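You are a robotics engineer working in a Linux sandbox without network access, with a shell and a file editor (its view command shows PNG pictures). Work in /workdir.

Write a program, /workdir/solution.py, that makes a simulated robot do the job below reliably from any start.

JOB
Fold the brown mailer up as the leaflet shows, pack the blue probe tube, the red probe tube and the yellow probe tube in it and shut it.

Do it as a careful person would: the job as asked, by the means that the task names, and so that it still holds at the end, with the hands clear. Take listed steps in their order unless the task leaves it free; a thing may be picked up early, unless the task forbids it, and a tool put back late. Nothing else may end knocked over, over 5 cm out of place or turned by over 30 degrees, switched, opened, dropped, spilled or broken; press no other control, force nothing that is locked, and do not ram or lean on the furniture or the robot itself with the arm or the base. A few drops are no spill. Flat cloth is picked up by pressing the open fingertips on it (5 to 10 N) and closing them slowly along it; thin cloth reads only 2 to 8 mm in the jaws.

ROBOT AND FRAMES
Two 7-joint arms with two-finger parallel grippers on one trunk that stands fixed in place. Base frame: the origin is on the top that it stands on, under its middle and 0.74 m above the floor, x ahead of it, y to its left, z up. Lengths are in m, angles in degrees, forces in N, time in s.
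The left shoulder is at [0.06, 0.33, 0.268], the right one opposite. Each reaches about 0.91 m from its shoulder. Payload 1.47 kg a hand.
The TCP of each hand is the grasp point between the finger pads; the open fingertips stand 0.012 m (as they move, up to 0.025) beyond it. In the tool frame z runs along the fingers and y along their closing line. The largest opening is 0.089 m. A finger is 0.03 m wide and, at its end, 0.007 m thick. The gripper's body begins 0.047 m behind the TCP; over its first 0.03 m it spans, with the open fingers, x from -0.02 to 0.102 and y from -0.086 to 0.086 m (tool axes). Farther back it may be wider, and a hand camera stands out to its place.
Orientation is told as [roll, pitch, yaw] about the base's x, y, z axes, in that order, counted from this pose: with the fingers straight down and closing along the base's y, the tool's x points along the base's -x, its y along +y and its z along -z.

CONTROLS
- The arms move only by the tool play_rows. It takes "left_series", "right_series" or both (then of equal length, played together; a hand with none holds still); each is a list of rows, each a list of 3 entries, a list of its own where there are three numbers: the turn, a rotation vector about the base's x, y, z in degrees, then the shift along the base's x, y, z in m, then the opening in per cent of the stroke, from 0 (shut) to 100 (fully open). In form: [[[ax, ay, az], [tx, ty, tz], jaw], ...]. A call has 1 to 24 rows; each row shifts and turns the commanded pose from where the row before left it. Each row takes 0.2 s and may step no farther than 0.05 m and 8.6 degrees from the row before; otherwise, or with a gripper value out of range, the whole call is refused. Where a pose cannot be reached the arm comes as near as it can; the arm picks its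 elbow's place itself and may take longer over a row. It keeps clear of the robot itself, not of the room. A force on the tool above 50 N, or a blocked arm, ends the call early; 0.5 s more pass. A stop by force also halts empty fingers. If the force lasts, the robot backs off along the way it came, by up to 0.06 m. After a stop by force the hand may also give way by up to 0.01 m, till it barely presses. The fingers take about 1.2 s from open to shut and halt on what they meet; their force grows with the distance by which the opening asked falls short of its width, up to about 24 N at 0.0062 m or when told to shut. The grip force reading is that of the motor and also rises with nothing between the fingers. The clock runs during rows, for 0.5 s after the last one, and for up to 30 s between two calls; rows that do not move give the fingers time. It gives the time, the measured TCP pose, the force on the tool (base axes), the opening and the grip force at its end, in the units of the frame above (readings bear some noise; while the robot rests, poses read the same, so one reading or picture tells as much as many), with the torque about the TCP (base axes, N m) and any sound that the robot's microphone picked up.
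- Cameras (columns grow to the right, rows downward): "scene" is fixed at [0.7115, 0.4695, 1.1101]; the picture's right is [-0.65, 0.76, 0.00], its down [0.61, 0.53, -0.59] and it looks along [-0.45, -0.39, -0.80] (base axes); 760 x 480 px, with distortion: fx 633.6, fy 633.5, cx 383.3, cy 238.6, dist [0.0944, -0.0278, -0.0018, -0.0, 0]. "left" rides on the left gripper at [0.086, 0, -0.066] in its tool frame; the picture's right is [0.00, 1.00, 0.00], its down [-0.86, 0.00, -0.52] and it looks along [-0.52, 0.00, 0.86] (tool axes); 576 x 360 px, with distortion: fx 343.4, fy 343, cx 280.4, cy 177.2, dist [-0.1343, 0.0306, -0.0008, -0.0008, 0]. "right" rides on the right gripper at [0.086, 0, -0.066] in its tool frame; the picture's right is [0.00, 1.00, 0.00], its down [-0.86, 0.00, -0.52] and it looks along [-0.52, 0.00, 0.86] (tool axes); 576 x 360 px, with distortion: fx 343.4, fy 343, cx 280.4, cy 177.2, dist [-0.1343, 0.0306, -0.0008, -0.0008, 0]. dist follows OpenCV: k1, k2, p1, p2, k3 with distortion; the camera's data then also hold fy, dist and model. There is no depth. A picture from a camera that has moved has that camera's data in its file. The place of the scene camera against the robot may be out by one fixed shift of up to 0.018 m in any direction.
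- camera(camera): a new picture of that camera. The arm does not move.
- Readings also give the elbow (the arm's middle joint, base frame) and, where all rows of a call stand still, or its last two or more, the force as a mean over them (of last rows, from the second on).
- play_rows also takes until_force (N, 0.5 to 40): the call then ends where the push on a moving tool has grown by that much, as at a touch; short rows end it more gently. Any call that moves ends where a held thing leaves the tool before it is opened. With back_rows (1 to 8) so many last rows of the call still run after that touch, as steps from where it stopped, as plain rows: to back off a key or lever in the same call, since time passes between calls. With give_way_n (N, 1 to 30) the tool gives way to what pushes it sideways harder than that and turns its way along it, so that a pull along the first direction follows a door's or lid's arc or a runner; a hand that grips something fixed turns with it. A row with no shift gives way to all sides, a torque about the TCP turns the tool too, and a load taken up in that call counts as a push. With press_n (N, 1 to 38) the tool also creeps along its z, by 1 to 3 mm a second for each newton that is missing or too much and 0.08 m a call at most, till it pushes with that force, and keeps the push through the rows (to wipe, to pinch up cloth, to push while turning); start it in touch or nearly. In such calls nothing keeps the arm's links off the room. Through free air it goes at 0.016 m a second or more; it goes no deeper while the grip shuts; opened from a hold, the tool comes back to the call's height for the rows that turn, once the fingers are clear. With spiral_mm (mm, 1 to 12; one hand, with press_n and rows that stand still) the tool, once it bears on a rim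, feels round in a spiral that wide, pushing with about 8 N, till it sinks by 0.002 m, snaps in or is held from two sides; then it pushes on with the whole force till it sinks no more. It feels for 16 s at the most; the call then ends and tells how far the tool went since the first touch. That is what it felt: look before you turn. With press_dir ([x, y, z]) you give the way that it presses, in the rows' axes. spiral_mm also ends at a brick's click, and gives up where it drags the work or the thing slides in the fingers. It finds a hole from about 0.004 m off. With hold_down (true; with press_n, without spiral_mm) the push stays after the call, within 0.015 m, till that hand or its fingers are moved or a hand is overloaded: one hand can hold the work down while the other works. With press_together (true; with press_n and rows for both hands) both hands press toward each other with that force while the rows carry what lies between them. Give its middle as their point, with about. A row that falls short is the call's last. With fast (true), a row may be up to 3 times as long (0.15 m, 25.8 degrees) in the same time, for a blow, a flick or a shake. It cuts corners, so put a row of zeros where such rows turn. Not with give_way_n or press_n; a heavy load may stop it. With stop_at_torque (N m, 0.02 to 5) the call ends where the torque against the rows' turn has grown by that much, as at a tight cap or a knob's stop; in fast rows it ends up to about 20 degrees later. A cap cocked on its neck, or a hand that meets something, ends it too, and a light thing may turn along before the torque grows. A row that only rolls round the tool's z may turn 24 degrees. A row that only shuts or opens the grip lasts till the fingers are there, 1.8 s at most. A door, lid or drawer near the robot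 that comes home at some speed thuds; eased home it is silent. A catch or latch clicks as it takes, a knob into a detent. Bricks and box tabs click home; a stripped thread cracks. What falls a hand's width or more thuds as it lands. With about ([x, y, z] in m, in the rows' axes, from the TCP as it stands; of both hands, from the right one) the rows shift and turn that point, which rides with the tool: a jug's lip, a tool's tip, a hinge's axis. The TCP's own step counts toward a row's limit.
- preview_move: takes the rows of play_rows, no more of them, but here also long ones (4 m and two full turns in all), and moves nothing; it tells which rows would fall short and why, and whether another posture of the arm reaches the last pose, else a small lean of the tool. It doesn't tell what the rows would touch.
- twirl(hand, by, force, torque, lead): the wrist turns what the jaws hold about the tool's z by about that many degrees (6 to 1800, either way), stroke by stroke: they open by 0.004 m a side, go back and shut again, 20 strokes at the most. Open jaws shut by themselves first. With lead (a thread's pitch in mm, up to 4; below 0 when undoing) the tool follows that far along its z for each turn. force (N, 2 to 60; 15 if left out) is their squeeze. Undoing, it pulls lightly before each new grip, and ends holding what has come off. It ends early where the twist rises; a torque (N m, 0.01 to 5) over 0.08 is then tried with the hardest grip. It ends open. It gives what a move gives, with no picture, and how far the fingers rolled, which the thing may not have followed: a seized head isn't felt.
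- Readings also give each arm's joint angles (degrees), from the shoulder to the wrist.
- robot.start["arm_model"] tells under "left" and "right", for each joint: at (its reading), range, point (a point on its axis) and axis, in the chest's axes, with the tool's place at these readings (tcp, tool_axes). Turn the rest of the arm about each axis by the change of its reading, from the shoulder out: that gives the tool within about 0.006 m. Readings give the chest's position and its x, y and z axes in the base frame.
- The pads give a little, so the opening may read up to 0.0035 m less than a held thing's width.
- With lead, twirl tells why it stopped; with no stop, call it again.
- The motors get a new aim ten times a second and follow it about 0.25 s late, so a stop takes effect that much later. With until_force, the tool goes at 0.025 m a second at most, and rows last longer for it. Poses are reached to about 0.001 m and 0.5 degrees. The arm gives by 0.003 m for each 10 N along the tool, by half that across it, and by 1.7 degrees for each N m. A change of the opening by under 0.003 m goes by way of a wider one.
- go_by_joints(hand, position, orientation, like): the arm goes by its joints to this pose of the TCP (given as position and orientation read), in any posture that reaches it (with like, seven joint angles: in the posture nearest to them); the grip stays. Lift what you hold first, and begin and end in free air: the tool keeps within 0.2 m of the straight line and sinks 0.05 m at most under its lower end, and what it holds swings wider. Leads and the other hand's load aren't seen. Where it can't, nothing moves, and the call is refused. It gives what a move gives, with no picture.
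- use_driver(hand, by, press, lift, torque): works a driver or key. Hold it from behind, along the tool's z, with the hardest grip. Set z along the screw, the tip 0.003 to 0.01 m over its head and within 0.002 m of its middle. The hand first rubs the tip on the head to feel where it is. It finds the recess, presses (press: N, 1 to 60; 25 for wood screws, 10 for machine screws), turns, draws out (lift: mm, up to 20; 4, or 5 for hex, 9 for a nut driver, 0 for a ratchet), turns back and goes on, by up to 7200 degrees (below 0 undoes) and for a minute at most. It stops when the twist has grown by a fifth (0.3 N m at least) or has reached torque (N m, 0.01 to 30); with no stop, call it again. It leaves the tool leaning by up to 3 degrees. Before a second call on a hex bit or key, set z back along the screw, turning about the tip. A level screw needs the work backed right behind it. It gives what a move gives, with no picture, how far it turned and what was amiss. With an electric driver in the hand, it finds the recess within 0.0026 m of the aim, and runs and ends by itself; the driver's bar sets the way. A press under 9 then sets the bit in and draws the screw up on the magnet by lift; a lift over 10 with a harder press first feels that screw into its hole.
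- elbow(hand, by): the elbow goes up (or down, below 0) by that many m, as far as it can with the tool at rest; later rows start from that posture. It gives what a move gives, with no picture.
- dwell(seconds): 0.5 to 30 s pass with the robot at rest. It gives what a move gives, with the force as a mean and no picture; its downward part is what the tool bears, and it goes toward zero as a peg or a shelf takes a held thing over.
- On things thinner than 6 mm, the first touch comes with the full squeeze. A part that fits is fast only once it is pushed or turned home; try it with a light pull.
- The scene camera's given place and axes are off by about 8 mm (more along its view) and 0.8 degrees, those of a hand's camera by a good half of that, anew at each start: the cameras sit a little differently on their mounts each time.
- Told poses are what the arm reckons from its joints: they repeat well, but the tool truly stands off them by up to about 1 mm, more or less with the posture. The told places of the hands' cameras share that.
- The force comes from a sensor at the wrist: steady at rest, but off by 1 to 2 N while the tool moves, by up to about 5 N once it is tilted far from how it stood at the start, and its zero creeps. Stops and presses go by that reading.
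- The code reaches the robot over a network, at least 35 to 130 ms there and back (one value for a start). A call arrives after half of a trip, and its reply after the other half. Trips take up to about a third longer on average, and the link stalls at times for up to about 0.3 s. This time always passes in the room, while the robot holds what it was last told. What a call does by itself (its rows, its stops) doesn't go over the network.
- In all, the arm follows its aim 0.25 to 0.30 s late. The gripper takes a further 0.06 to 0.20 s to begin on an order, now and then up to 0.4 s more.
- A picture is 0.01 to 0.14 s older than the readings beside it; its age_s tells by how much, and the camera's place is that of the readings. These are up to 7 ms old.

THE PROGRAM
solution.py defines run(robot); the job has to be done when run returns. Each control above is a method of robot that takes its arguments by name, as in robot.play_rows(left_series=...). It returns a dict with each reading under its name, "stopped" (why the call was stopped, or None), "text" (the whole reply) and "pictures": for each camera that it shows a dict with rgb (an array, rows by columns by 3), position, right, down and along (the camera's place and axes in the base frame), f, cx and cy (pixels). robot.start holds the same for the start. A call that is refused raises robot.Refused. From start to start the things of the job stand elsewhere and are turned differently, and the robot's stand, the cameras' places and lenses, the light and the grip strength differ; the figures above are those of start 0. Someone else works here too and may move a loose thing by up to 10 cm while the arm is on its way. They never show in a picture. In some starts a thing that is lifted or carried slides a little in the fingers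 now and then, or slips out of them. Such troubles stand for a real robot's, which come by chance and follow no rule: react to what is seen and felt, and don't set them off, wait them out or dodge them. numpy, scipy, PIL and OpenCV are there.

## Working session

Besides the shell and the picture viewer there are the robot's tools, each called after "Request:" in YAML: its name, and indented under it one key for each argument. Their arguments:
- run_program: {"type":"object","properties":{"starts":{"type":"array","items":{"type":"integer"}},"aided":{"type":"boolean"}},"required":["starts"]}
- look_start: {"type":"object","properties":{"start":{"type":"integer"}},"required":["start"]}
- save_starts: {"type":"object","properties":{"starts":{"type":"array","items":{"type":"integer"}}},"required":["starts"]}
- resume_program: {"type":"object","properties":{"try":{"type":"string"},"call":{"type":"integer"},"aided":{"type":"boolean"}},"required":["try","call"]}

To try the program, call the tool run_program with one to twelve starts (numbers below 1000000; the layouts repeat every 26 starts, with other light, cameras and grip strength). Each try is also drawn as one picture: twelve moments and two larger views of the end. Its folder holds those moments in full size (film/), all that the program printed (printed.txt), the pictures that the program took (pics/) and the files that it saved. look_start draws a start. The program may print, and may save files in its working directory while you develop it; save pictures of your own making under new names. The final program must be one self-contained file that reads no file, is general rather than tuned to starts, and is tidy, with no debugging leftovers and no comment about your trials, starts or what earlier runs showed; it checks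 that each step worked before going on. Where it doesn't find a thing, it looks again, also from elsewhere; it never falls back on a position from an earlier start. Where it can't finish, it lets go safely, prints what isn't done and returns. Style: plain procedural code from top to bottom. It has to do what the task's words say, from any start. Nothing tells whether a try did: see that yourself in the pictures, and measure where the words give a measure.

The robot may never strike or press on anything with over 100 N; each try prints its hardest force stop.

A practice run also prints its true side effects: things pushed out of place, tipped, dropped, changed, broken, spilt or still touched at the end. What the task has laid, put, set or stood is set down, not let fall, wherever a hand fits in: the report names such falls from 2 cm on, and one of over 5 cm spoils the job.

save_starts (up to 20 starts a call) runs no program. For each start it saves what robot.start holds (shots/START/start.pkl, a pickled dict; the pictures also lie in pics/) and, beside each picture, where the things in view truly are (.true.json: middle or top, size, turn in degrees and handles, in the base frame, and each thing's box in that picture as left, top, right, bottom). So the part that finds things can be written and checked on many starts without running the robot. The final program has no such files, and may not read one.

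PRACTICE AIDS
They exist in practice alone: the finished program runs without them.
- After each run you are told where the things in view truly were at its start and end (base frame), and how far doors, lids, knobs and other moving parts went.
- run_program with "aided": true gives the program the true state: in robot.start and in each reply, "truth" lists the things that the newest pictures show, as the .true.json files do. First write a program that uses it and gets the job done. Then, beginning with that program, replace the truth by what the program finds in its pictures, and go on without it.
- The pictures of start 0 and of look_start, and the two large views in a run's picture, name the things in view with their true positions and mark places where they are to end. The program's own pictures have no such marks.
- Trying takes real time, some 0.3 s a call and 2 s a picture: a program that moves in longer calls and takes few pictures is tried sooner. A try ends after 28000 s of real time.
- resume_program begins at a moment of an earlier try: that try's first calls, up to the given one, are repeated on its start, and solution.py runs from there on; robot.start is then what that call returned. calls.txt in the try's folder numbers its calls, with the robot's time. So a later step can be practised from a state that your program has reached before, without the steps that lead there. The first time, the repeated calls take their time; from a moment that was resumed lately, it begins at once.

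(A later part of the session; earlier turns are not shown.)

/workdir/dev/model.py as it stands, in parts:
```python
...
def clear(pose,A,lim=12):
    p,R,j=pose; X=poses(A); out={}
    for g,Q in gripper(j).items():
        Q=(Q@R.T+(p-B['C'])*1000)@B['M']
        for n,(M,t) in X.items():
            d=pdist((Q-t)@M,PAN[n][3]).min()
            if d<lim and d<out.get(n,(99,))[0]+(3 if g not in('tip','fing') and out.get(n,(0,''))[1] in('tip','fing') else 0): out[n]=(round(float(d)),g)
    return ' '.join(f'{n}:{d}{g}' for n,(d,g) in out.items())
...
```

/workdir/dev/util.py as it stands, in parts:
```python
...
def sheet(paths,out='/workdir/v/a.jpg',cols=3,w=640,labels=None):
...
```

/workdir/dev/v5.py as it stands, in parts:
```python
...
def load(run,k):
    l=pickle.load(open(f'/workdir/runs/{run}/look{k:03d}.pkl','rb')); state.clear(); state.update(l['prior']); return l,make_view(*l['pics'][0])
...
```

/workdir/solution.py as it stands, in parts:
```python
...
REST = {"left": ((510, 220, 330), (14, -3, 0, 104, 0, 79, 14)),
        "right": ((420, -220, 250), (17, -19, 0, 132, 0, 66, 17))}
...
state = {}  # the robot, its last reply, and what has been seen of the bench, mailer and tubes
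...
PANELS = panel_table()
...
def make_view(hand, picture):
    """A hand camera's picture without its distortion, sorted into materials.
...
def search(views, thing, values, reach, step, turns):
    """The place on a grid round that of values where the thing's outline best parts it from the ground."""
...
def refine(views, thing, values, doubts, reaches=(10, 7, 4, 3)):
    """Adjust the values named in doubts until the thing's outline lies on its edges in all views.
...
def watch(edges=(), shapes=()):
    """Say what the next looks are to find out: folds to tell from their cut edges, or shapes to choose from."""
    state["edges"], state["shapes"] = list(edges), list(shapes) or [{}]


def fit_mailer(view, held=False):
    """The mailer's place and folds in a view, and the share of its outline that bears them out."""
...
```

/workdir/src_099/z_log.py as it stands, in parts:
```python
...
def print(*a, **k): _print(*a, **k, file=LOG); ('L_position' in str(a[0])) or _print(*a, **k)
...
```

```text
truly, at the end (base frame, m): brown mailer middle [0.284, 0.048, 0.002], turned 91.0 degrees; brown mailer left wall top middle [0.285, -0.068, 0.061], turned to 88.4 degrees (shut 90.0, open 0.0); brown mailer left front ear middle [0.313, -0.068, 0.03], turned to 89.4 degrees (shut 90.0, open 0.0); brown mailer left outer wall middle [0.285, -0.071, 0.031], turned to 89.5 degrees (shut 90.0, open 0.0); brown mailer left lid wing middle [0.284, -0.059, 0.037], turned to 92.4 degrees (shut 90.0, open 0.0); brown mailer left inner wall middle [0.285, -0.064, 0.032], turned to 90.9 degrees (shut 90.0, open 0.0); brown mailer lid middle [0.284, 0.048, 0.058], turned to 91.3 degrees (shut 90.0, open 0.0); brown mailer front wall middle [0.333, 0.049, 0.031], turned to 89.0 degrees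 (shut 90.0, open 0.0); brown mailer right wall top middle [0.283, 0.164, 0.06], turned to 93.1 degrees (shut 90.0, open 0.0); brown mailer tuck flap middle [0.33, 0.049, 0.03], turned to 88.3 degrees (shut 90.0, open 0.0); brown mailer right outer wall middle [0.283, 0.168, 0.031], turned to 89.5 degrees (shut 90.0, open 0.0); brown mailer right inner wall middle [0.283, 0.161, 0.031], turned to 86.2 degrees (shut 90.0, open 0.0); brown mailer back wall middle [0.236, 0.048, 0.031], turned to 91.3 degrees (shut 90.0, open 0.0)
truly, parts that move: brown mailer front wall turns from 90 (shut) to 0 (open) degrees: 0 at the start, 0 to 139.8 on the way, 89 at the end; brown mailer right front ear turns from 90 (shut) to 0 (open) degrees: -0 at the start, -10.4 to 160.7 on the way, 89.4 at the end; brown mailer left front ear turns from 90 (shut) to 0 (open) degrees: -0 at the start, -10.4 to 139.8 on the way, 89.4 at the end; brown mailer right outer wall turns from 90 (shut) to 0 (open) degrees: -0 at the start, -0.2 to 90.4 on the way, 89.5 at the end; brown mailer back wall turns from 90 (shut) to 0 (open) degrees: -0 at the start, -0 to 142.3 on the way, 91.3 at the end; brown mailer right wall top turns from 90 (shut) to 0 (open) degrees: -0 at the start, -0 to 94.3 on the way, 93.1 at the end; brown mailer right back ear turns from 90 (shut) to 0 (open) degrees: 0 at the start, -13.1 to 152.3 on the way, 89.4 at the end; brown mailer left outer wall turns from 90 (shut) to 0 (open) degrees: -0 at the start, -0 to 90.4 on the way, 89.5 at the end
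While packing the tubes: no tube is between the right fingers.
The mailer is folded, packed and shut.

start 210: the program ran to its end; ended at 691 s after 324 calls; force stops 0; side effects: none; picture: runs/099_start210/film.png
truly, at the start (base frame, m): brown mailer middle [0.23, 0.277, 0.002], turned 74.0 degrees; blue probe tube middle [0.26, -0.003, 0.009], turned -171.0 degrees; brown mailer inside top [0.226, 0.278, 0.003], turned 74.0 degrees; red probe tube middle [0.14, -0.073, 0.009], turned -173.0 degrees; yellow probe tube middle [0.234, -0.202, 0.009], turned 156.0 degrees; brown mailer front wall middle [0.305, 0.255, 0.002], turned to 0.0 degrees (shut 90.0, open 0.0); brown mailer right front ear middle [0.342, 0.387, 0.002], turned to -0.0 degrees (shut 90.0, open 0.0); brown mailer right outer wall middle [0.272, 0.42, 0.002], turned to -0.0 degrees (shut 90.0, open 0.0); brown mailer right wall top middle [0.281, 0.452, 0.002], turned to -0.0 degrees (shut 90.0, open 0.0); brown mailer left front ear middle [0.265, 0.124, 0.002], turned to -0.0 degrees (shut 90.0, open 0.0); brown mailer right inner wall middle [0.29, 0.482, 0.002], turned to 0.0 degrees (shut 90.0, open 0.0); brown mailer back wall middle [0.154, 0.299, 0.002], turned to -0.0 degrees (shut 90.0, open 0.0); brown mailer right back ear middle [0.195, 0.431, 0.002], turned to 0.0 degrees (shut 90.0, open 0.0); brown mailer left outer wall middle [0.188, 0.134, 0.002], turned to -0.0 degrees (shut 90.0, open 0.0); brown mailer left wall top middle [0.178, 0.103, 0.002], turned to -0.0 degrees (shut 90.0, open 0.0); brown mailer left inner wall middle [0.169, 0.072, 0.002], turned to 0.0 degrees (shut 90.0, open 0.0)
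truly, at the end (base frame, m): brown mailer middle [0.286, 0.049, 0.002], turned 91.0 degrees; brown mailer left wall top middle [0.287, -0.067, 0.061], turned to 87.6 degrees (shut 90.0, open 0.0); brown mailer left front ear middle [0.315, -0.067, 0.03], turned to 89.4 degrees (shut 90.0, open 0.0); brown mailer left outer wall middle [0.287, -0.07, 0.031], turned to 89.5 degrees (shut 90.0, open 0.0); brown mailer left lid wing middle [0.286, -0.059, 0.037], turned to 90.5 degrees (shut 90.0, open 0.0); brown mailer left inner wall middle [0.287, -0.063, 0.032], turned to 91.7 degrees (shut 90.0, open 0.0); brown mailer right wall top middle [0.285, 0.165, 0.06], turned to 93.5 degrees (shut 90.0, open 0.0); brown mailer lid middle [0.286, 0.049, 0.058], turned to 91.3 degrees (shut 90.0, open 0.0); brown mailer front wall middle [0.335, 0.05, 0.031], turned to 89.0 degrees (shut 90.0, open 0.0); brown mailer tuck flap middle [0.332, 0.05, 0.03], turned to 88.2 degrees (shut 90.0, open 0.0); brown mailer right outer wall middle [0.285, 0.169, 0.031], turned to 89.5 degrees (shut 90.0, open 0.0); brown mailer right inner wall middle [0.285, 0.162, 0.031], turned to 85.7 degrees (shut 90.0, open 0.0); brown mailer back wall middle [0.237, 0.049, 0.031], turned to 91.3 degrees (shut 90.0, open 0.0); towel middle [0.161, -0.492, 0.016], its own corners [[0.185, -0.493, 0.001], [0.205, -0.425, 0.019], [0.203, -0.437, 0.019], [0.104, -0.581, 0.001]], 28% lying open
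truly, parts that move: brown mailer front wall turns from 90 (shut) to 0 (open) degrees: 0 at the start, 0 to 139.8 on the way, 89 at the end; brown mailer right front ear turns from 90 (shut) to 0 (open) degrees: -0 at the start, -10.3 to 160 on the way, 89.4 at the end; brown mailer right outer wall turns from 90 (shut) to 0 (open) degrees: -0 at the start, -0.2 to 90.4 on the way, 89.5 at the end; brown mailer right wall top turns from 90 (shut) to 0 (open) degrees: -0 at the start, -0 to 94.3 on the way, 93.5 at the end; brown mailer left front ear turns from 90 (shut) to 0 (open) degrees: -0 at the start, -10.3 to 138.8 on the way, 89.4 at the end; brown mailer right inner wall turns from 90 (shut) to 0 (open) degrees: 0 at the start, 0 to 110.1 on the way, 85.7 at the end; brown mailer back wall turns from 90 (shut) to 0 (open) degrees: -0 at the start, -0.1 to 141.8 on the way, 91.3 at the end; brown mailer right back ear turns from 90 (shut) to 0 (open) degrees: 0 at the start, -12 to 153.6 on the way, 89.4 at the end
The mailer is folded, packed and shut.

start 212: the program ran to its end; ended at 811 s after 376 calls; force stops 1, the hardest at 50 N; side effects: none; picture: runs/099_start212/film.png
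truly, at the start (base frame, m): brown mailer middle [0.184, 0.163, 0.002], turned 89.0 degrees; blue probe tube middle [0.136, -0.116, 0.009], turned 162.0 degrees; brown mailer inside top [0.18, 0.163, 0.003], turned 89.0 degrees; red probe tube middle [0.109, -0.197, 0.009], turned 180.0 degrees; yellow probe tube middle [0.152, -0.24, 0.009], turned -177.0 degrees; brown mailer front wall middle [0.263, 0.161, 0.002], turned to 0.0 degrees (shut 90.0, open 0.0); brown mailer right front ear middle [0.265, 0.298, 0.002], turned to -0.0 degrees (shut 90.0, open 0.0); brown mailer left front ear middle [0.258, 0.024, 0.002], turned to -0.0 degrees (shut 90.0, open 0.0); brown mailer right outer wall middle [0.188, 0.312, 0.002], turned to -0.0 degrees (shut 90.0, open 0.0); brown mailer left outer wall middle [0.181, 0.014, 0.002], turned to -0.0 degrees (shut 90.0, open 0.0); brown mailer right wall top middle [0.189, 0.345, 0.002], turned to -0.0 degrees (shut 90.0, open 0.0); brown mailer back wall middle [0.106, 0.165, 0.002], turned to -0.0 degrees (shut 90.0, open 0.0); brown mailer left wall top middle [0.18, -0.019, 0.002], turned to -0.0 degrees (shut 90.0, open 0.0); brown mailer left inner wall middle [0.179, -0.051, 0.002], turned to 0.0 degrees (shut 90.0, open 0.0); brown mailer right inner wall middle [0.19, 0.377, 0.002], turned to 0.0 degrees (shut 90.0, open 0.0); brown mailer right back ear middle [0.111, 0.302, 0.002], turned to 0.0 degrees (shut 90.0, open 0.0)
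truly, at the end (base frame, m): brown mailer middle [0.285, 0.055, 0.002], turned 93.0 degrees; brown mailer left wall top middle [0.291, -0.061, 0.061], turned to 86.5 degrees (shut 90.0, open 0.0); brown mailer left front ear middle [0.319, -0.06, 0.03], turned to 89.4 degrees (shut 90.0, open 0.0); brown mailer left outer wall middle [0.291, -0.065, 0.031], turned to 89.5 degrees (shut 90.0, open 0.0); brown mailer left lid wing middle [0.289, -0.053, 0.037], turned to 90.5 degrees (shut 90.0, open 0.0); brown mailer left inner wall middle [0.291, -0.057, 0.032], turned to 92.8 degrees (shut 90.0, open 0.0); brown mailer right wall top middle [0.28, 0.171, 0.06], turned to 94.6 degrees (shut 90.0, open 0.0); brown mailer lid middle [0.285, 0.055, 0.058], turned to 91.5 degrees (shut 90.0, open 0.0); brown mailer front wall middle [0.335, 0.057, 0.031], turned to 89.0 degrees (shut 90.0, open 0.0); brown mailer tuck flap middle [0.332, 0.057, 0.03], turned to 88.1 degrees (shut 90.0, open 0.0); brown mailer right outer wall middle [0.28, 0.174, 0.031], turned to 89.6 degrees (shut 90.0, open 0.0); brown mailer right inner wall middle [0.28, 0.167, 0.031], turned to 84.7 degrees (shut 90.0, open 0.0); brown mailer back wall middle [0.237, 0.052, 0.031], turned to 91.3 degrees (shut 90.0, open 0.0)
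truly, parts that move: brown mailer front wall turns from 90 (shut) to 0 (open) degrees: 0 at the start, 0 to 139.9 on the way, 89 at the end; brown mailer right front ear turns from 90 (shut) to 0 (open) degrees: -0 at the start, -10.7 to 160.6 on the way, 89.4 at the end; brown mailer left front ear turns from 90 (shut) to 0 (open) degrees: -0 at the start, -10.7 to 138.8 on the way, 89.4 at the end; brown mailer right outer wall turns from 90 (shut) to 0 (open) degrees: -0 at the start, -0.2 to 90.4 on the way, 89.6 at the end; brown mailer left outer wall turns from 90 (shut) to 0 (open) degrees: -0 at the start, -0 to 90.5 on the way, 89.5 at the end; brown mailer right wall top turns from 90 (shut) to 0 (open) degrees: -0 at the start, -0 to 94.9 on the way, 94.6 at the end; brown mailer back wall turns from 90 (shut) to 0 (open) degrees: -0 at the start, -0 to 142.2 on the way, 91.3 at the end; brown mailer left wall top turns from 90 (shut) to 0 (open) degrees: -0 at the start, -0 to 87.6 on the way, 86.5 at the end
While folding the second side: the left hand stopped in row 3 (right hand): the force on the tool passed its limit at 50 N (the readings are from after the stop); the commanded pose is now the measured one.
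While packing the tubes: no tube is between the right fingers.
While shutting the lid: the lid has sprung open again.
The mailer is folded, packed and shut.

start 215: the program ran to its end; ended at 704 s after 332 calls; force stops 0; side effects: none; picture: runs/099_start215/film.png
truly, at the start (base frame, m): brown mailer middle [0.256, 0.184, 0.002], turned 83.0 degrees; blue probe tube middle [0.195, -0.108, 0.009], turned 179.0 degrees; brown mailer inside top [0.252, 0.184, 0.003], turned 83.0 degrees; red probe tube middle [0.155, -0.16, 0.009], turned 174.0 degrees; yellow probe tube middle [0.163, -0.238, 0.009], turned 170.0 degrees; brown mailer front wall middle [0.334, 0.174, 0.002], turned to 0.0 degrees (shut 90.0, open 0.0); brown mailer right front ear middle [0.35, 0.31, 0.002], turned to -0.0 degrees (shut 90.0, open 0.0); brown mailer right outer wall middle [0.275, 0.331, 0.002], turned to -0.0 degrees (shut 90.0, open 0.0); brown mailer left front ear middle [0.315, 0.038, 0.002], turned to -0.0 degrees (shut 90.0, open 0.0); brown mailer right wall top middle [0.279, 0.364, 0.002], turned to -0.0 degrees (shut 90.0, open 0.0); brown mailer right inner wall middle [0.283, 0.396, 0.002], turned to 0.0 degrees (shut 90.0, open 0.0); brown mailer back wall middle [0.178, 0.193, 0.002], turned to -0.0 degrees (shut 90.0, open 0.0); brown mailer left outer wall middle [0.238, 0.036, 0.002], turned to -0.0 degrees (shut 90.0, open 0.0); brown mailer right back ear middle [0.197, 0.329, 0.002], turned to 0.0 degrees (shut 90.0, open 0.0); brown mailer left wall top middle [0.233, 0.003, 0.002], turned to -0.0 degrees (shut 90.0, open 0.0); brown mailer left inner wall middle [0.229, -0.029, 0.002], turned to 0.0 degrees (shut 90.0,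 open 0.0)
truly, at the end (base frame, m): brown mailer left wall top middle [0.286, -0.069, 0.061], turned to 88.8 degrees (shut 90.0, open 0.0); brown mailer left front ear middle [0.314, -0.069, 0.03], turned to 89.4 degrees (shut 90.0, open 0.0); brown mailer left outer wall middle [0.286, -0.072, 0.031], turned to 89.5 degrees (shut 90.0, open 0.0); brown mailer left lid wing middle [0.285, -0.061, 0.037], turned to 90.2 degrees (shut 90.0, open 0.0); brown mailer left inner wall middle [0.286, -0.065, 0.032], turned to 90.5 degrees (shut 90.0, open 0.0); brown mailer lid middle [0.285, 0.047, 0.058], turned to 91.4 degrees (shut 90.0, open 0.0); brown mailer front wall middle [0.335, 0.048, 0.031], turned to 89.0 degrees (shut 90.0, open 0.0); brown mailer tuck flap middle [0.332, 0.048, 0.03], turned to 88.2 degrees (shut 90.0, open 0.0); brown mailer right wall top middle [0.285, 0.163, 0.06], turned to 93.8 degrees (shut 90.0, open 0.0); brown mailer right outer wall middle [0.284, 0.167, 0.031], turned to 89.5 degrees (shut 90.0, open 0.0); brown mailer right inner wall middle [0.285, 0.16, 0.031], turned to 85.5 degrees (shut 90.0, open 0.0); brown mailer back wall middle [0.237, 0.047, 0.031], turned to 91.3 degrees (shut 90.0, open 0.0)
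truly, parts that move: brown mailer front wall turns from 90 (shut) to 0 (open) degrees: 0 at the start, 0 to 139.7 on the way, 89 at the end; brown mailer right front ear turns from 90 (shut) to 0 (open) degrees: -0 at the start, -10.2 to 158.7 on the way, 89.4 at the end; brown mailer right outer wall turns from 90 (shut) to 0 (open) degrees: -0 at the start, -0.2 to 90.4 on the way, 89.5 at the end; brown mailer left front ear turns from 90 (shut) to 0 (open) degrees: -0 at the start, -10.2 to 138.8 on the way, 89.4 at the end; brown mailer right wall top turns from 90 (shut) to 0 (open) degrees: -0 at the start, -0 to 94.3 on the way, 93.8 at the end; brown mailer right inner wall turns from 90 (shut) to 0 (open) degrees: 0 at the start, 0 to 110.8 on the way, 85.5 at the end; brown mailer back wall turns from 90 (shut) to 0 (open) degrees: -0 at the start, -0 to 142.1 on the way, 91.3 at the end; brown mailer left outer wall turns from 90 (shut) to 0 (open) degrees: -0 at the start, -0 to 90.5 on the way, 89.5 at the end
The mailer is folded, packed and shut.
```

```bash
cd /workdir; cp cand_099.py good_099.py; python3 -c "
from dev.util import *
import glob
ims=[];lab=[]
for d in sorted(glob.glob('runs/099_start*')):
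    f=sorted(glob.glob(d+'/pics/*_right.png'))
    ims.append(f[-1]); lab.append(d[-3:]+' '+os.path.basename(f[-1]))
sheet(ims,cols=4,w=480,labels=lab)
ims=[];lab=[]
for d in sorted(glob.glob('runs/099_start*')):
    f=sorted(glob.glob(d+'/film/*.png'))
    ims.append(f[-1]); lab.append(d[-3:]+' '+os.path.basename(f[-1]))
sheet(ims,out='v/b.jpg',cols=4,w=480,labels=lab)
"
```

```text
(no output)
```

View /workdir/v/a.jpg

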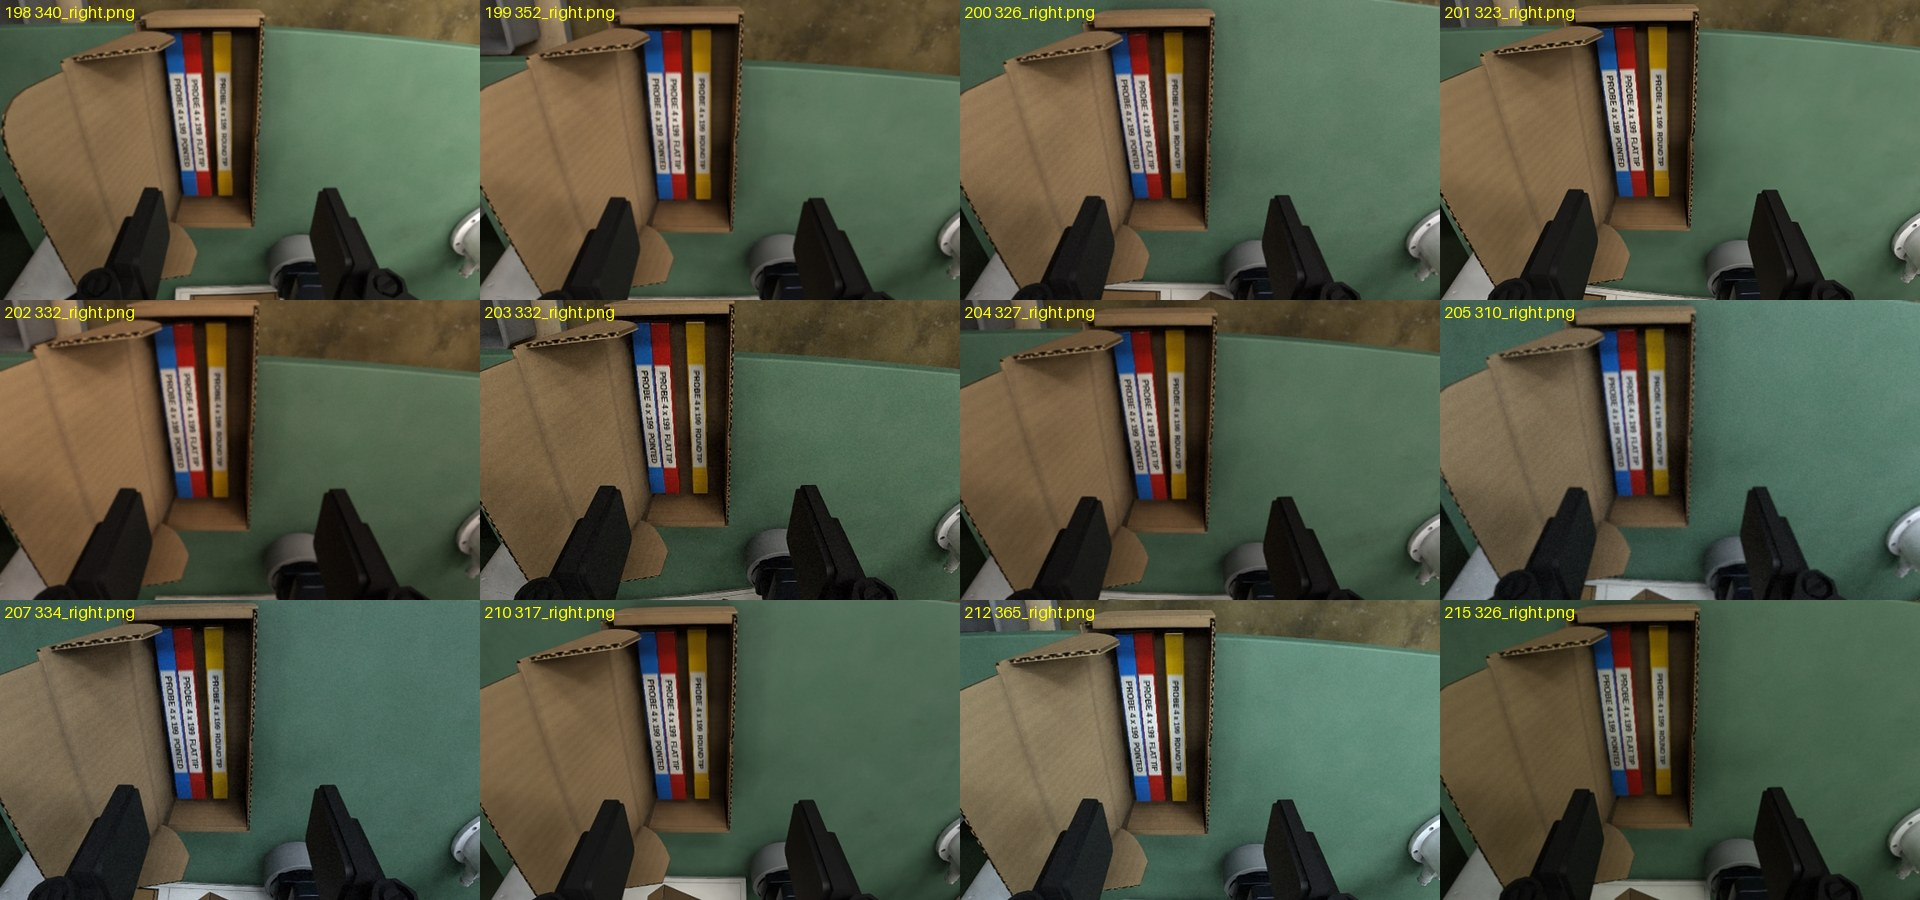

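View /workdir/v/b.jpg

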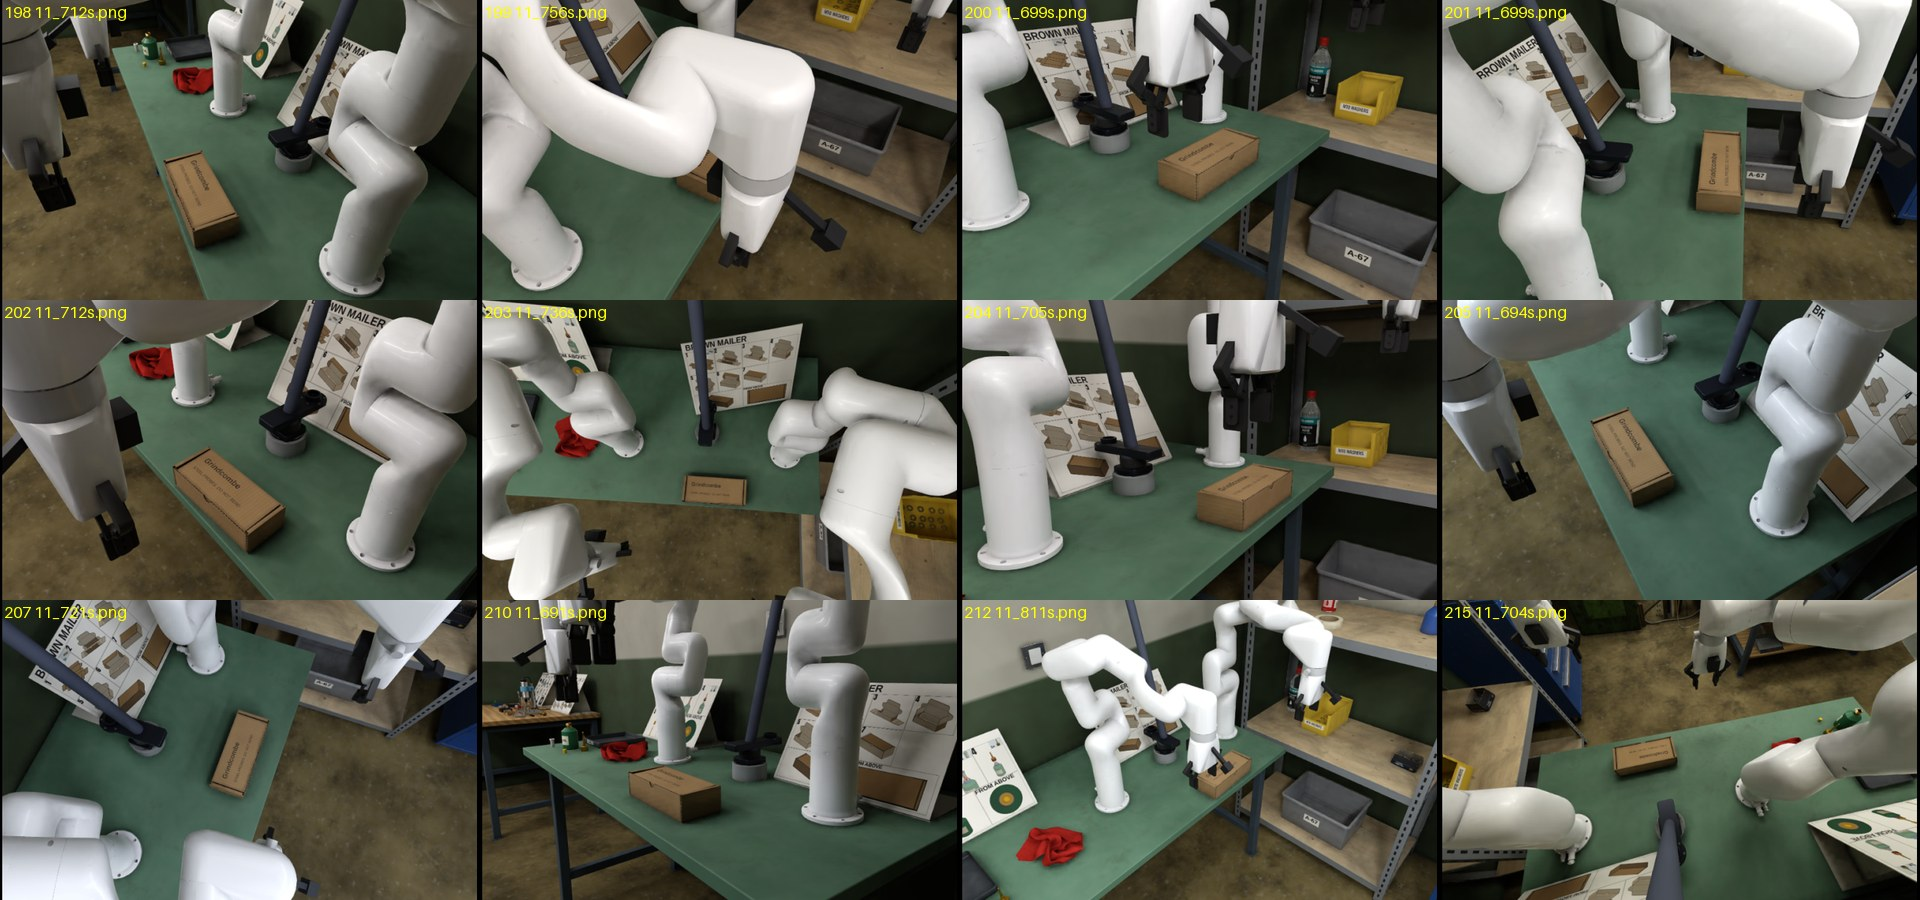

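```bash
cd /workdir; python3 -c "
from dev.util import *
import glob
f=sorted(glob.glob('runs/099_start212/pics/*_left.png'))
print(f[-8:])
sheet(f[-6:],cols=3,w=640)
"; tail -42 runs/099_start212/calls.txt | tr '\n' ';'; for s in 198 199 207 212; do echo; echo $s; ls runs/099_start$s/pics | grep right.png | tr '\n' ' '; done
```

```text
['runs/099_start212/pics/337_left.png', 'runs/099_start212/pics/381_left.png', 'runs/099_start212/pics/383_left.png', 'runs/099_start212/pics/393_left.png', 'runs/099_start212/pics/407_left.png', 'runs/099_start212/pics/417_left.png', 'runs/099_start212/pics/423_left.png', 'runs/099_start212/pics/425_left.png']
335 714.9 s camera;336 716.8 s play_rows;337 719.5 s play_rows;338 721.0 s play_rows;339 723.9 s play_rows;340 725.0 s play_rows;341 729.6 s dwell;342 732.0 s play_rows;343 734.5 s play_rows;344 734.6 s camera;345 736.8 s play_rows;346 737.9 s play_rows;347 740.1 s play_rows;348 745.0 s play_rows;349 746.1 s play_rows;350 747.8 s play_rows;351 749.9 s play_rows;352 752.6 s play_rows;353 758.3 s dwell;354 759.7 s play_rows;355 761.2 s play_rows;356 764.5 s play_rows;357 764.6 s camera;358 770.5 s play_rows;359 772.6 s play_rows;360 774.0 s play_rows;361 776.2 s play_rows;362 777.6 s play_rows;363 779.4 s play_rows;364 781.6 s play_rows;365 784.3 s go_by_joints;366 786.7 s play_rows;367 786.9 s camera;368 792.5 s play_rows;369 794.0 s go_by_joints;370 796.5 s play_rows;371 797.5 s go_by_joints;372 799.6 s play_rows;373 799.7 s camera;374 804.6 s play_rows;375 804.7 s camera;376 810.5 s go_by_joints;
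198
000_right.png 014_right.png 017_right.png 019_right.png 021_right.png 024_right.png 248_right.png 250_right.png 264_right.png 266_right.png 268_right.png 281_right.png 287_right.png 289_right.png 298_right.png 310_right.png 317_right.png 319_right.png 327_right.png 340_right.png 
199
000_right.png 013_right.png 016_right.png 018_right.png 021_right.png 023_right.png 252_right.png 254_right.png 262_right.png 275_right.png 282_right.png 284_right.png 292_right.png 305_right.png 311_right.png 313_right.png 327_right.png 329_right.png 331_right.png 340_right.png 352_right.png 
207
000_right.png 013_right.png 016_right.png 018_right.png 021_right.png 023_right.png 250_right.png 252_right.png 265_right.png 271_right.png 273_right.png 286_right.png 292_right.png 295_right.png 308_right.png 310_right.png 313_right.png 321_right.png 334_right.png 
212
000_right.png 013_right.png 016_right.png 018_right.png 021_right.png 023_right.png 274_right.png 276_right.png 289_right.png 295_right.png 297_right.png 305_right.png 318_right.png 324_right.png 327_right.png 340_right.png 342_right.png 344_right.png 353_right.png 365_right.png 
```

View /workdir/v/a.jpg

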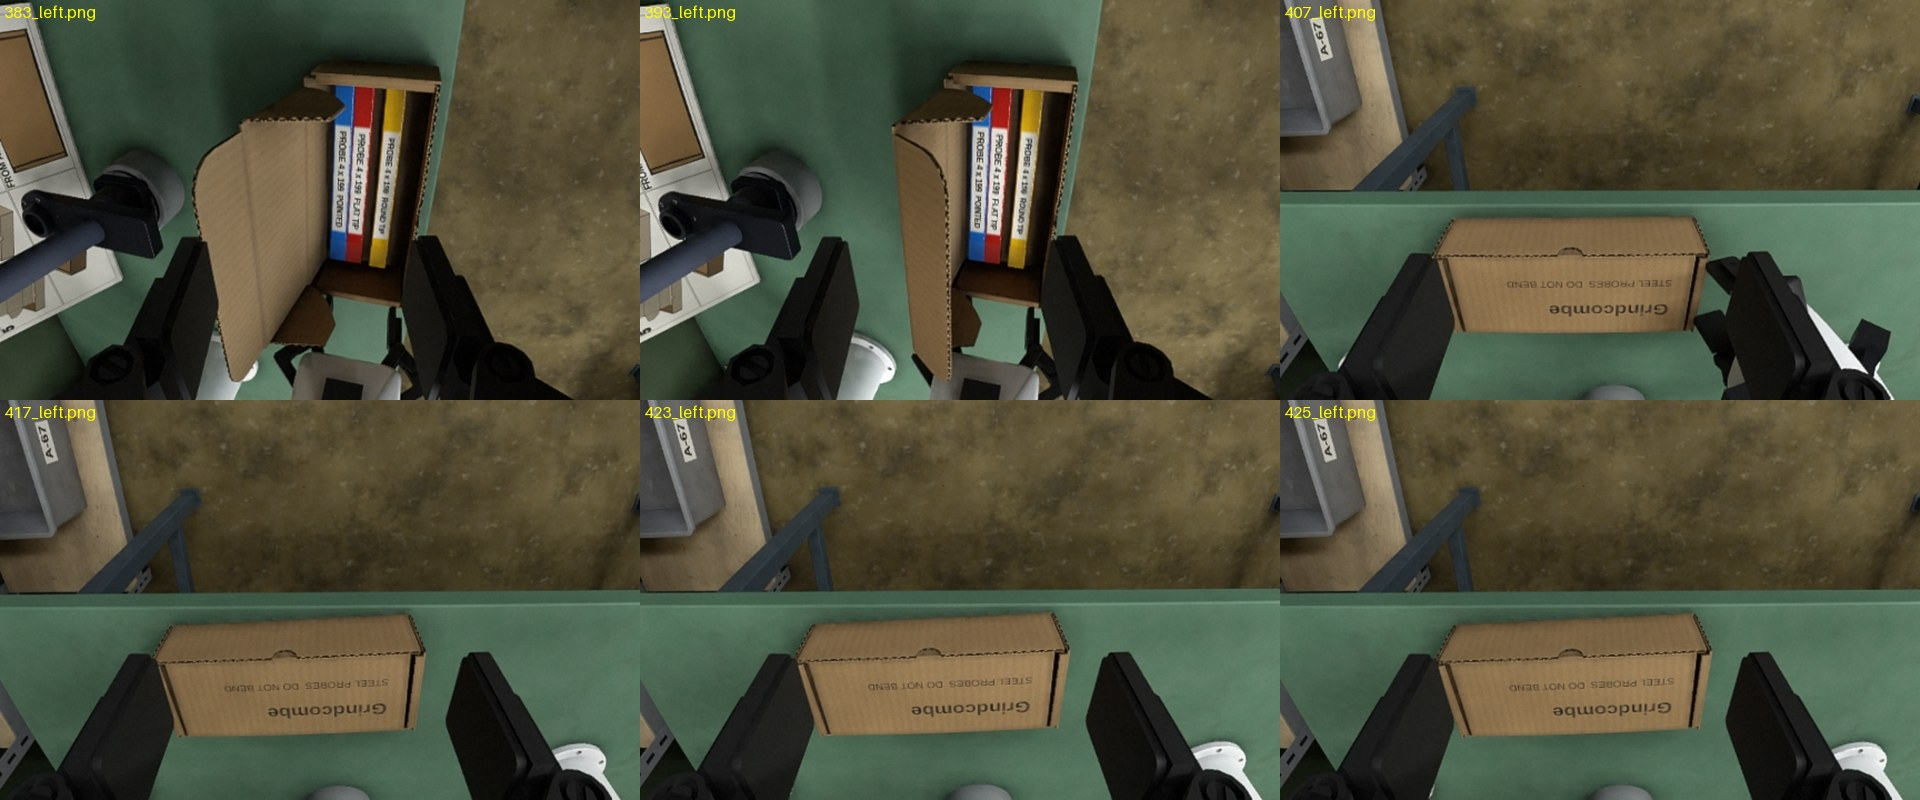

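```bash
cd /workdir; cat dev/recon.py; cat > /tmp/t212.py <<'E'
import sys,glob,pickle,numpy as np,cv2
sys.path.insert(0,'/workdir')
from solution import *
import solution as S
from dev.util import *
def pic(p):
    c=load(p); return c
def calib(run):
    f=sorted(glob.glob(f'runs/{run}/pics/*.png')); f=[p for p in f if '/000_' not in p]
    state.clear(); state.update({"mounts":{},"casts":{},"folds":dict.fromkeys(PANELS,0.0),"tubes":{}}); watch()
    left=[make_view('left',pic(p)) for p in f[:3]]; right=[make_view('right',pic(p)) for p in f[3:8]]
    values = {**state["folds"], "x": 240, "y": 190, "yaw": 90}
    values = search([left[0], left[2], right[3]], "mailer", values, 190, 12, np.arange(-180, 180, 6.0))
    values = search(left + right, "mailer", values, 10, 5, np.arange(-4, 5, 2.0))
    mounts = {(hand, k): doubt for hand in REST for k, doubt in enumerate((3, 3, 7, 0.5, 0.5, 0.5))}
    values, share = refine(left + right, "mailer", values, {"x": 20, "y": 20, "yaw": 10, **mounts}, (20, 14, 10, 7, 4, 3, 3))
    state["mounts"] = {key: values[key] for key in mounts}
    return share
if __name__=='__main__':
    print(calib('099_start212'))
    F=dict.fromkeys(PANELS,90.0)
    for s in (1,-1): F.update({('outer wall',s):89.5,('wall top',s):84,('inner wall',s):95.5})
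    F.update({'front':84,'back':90,'lid':91,'tuck':90})
    for n in (407,417,423,425):
        v=make_view('left',pic(f'runs/099_start212/pics/{n}_left.png'))
        out=[]
        for lid in (91,68,52,36):
            state['folds']=dict(F); state['place']=np.array([286.,48,90]) if n<420 else np.array([285.,55,93]); watch(shapes=[{'lid':lid}])
            val,sh=fit_mailer(v); out.append('%d->%.0f b%.0f f%.0f (%.0f,%.0f,%.0f) sh%.2f'%(lid,val['lid'],val['back'],val['front'],val['x'],val['y'],val['yaw'],sh))
        print(n,*out,sep=' | ')
E
python3 /tmp/t212.py
```

```text
import sys, pickle, glob
sys.path.insert(0,'dev'); from util import load
exec(open('good_074.py').read())
def V(run,n):
    f=glob.glob(f'runs/{run}/pics/{n:03d}_*.png')[0]; return make_view(f.split('_')[-1][:-4], load(f))
def calib(run):
    state.update({"clicks": 0, "locked": 0, "tubes": {}, "mounts": {}, "folds": dict.fromkeys(PANELS, 0.0), "casts": {}, "attempt":0}); watch()
    ns=sorted(int(f.split('/')[-1][:3]) for f in glob.glob(f'runs/{run}/pics/*.png') if not f.split('/')[-1].startswith('000'))
    vs=[V(run,n) for n in ns[:8]]; left,right=vs[:3],vs[3:]
    values = {**state["folds"], "x": 240, "y": 190, "yaw": 90}
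    values = search([left[0], left[2], right[3]], "mailer", values, 190, 12, np.arange(-180, 180, 6.0))
    values = search(left + right, "mailer", values, 10, 5, np.arange(-4, 5, 2.0))
    mounts = {(hand, k): doubt for hand in REST for k, doubt in enumerate((3, 3, 7, 0.5, 0.5, 0.5))}
    values, share = refine(left + right, "mailer", values, {"x": 20, "y": 20, "yaw": 10, **mounts}, (20, 14, 10, 7, 4, 3, 3))
    state["mounts"] = {key: values[key] for key in mounts}
    state["bench front"] = bench_edge(right[4], 0, np.arange(-220, -60, 4.0))
    state["bench left"] = bench_edge(left[2], 1, np.arange(50, 290, 4.0))
    print(share,[round(values[k],1) for k in PLACE],np.round(list(state['mounts'].values()),2),state['bench front'])
def show(t): print(t,np.round(state['place'],1),{(k if isinstance(k,str) else k[0]+str(k[1])):round(float(v),1) for k,v in state['folds'].items() if k[0] not in SIDE_WALL and 'ear' not in k[0]})
0.9498806682577565
407 | 91->91 b90 f82 (287,48,90) sh0.98 | 68->69 b90 f82 (287,48,90) sh0.98 | 52->51 b90 f82 (287,48,90) sh0.95 | 36->36 b90 f82 (287,48,90) sh0.62
417 | 91->91 b90 f82 (287,54,93) sh0.93 | 68->68 b90 f82 (287,54,93) sh0.97 | 52->52 b90 f82 (287,54,93) sh0.93 | 36->36 b90 f82 (287,54,93) sh0.61
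423 | 91->91 b90 f82 (286,54,93) sh0.97 | 68->66 b90 f82 (286,54,93) sh0.96 | 52->52 b90 f82 (286,54,93) sh0.91 | 36->36 b90 f82 (286,54,93) sh0.59
425 | 91->91 b90 f81 (286,54,93) sh0.98 | 68->67 b90 f81 (286,54,93) sh0.97 | 52->52 b90 f81 (286,54,93) sh0.91 | 36->33 b88 f81 (286,54,93) sh0.59
```

```bash
cd /workdir; python3 -c "
from dev.util import *
P=lambda s,n: f'runs/099_start{s}/pics/{n}_right.png'
L=[(198,250),(198,266),(199,313),(199,329),(207,295),(207,310),(212,327),(212,342)]
sheet([P(*a) for a in L],cols=4,w=480,labels=[str(a) for a in L])
"
```

```text
(no output)
```

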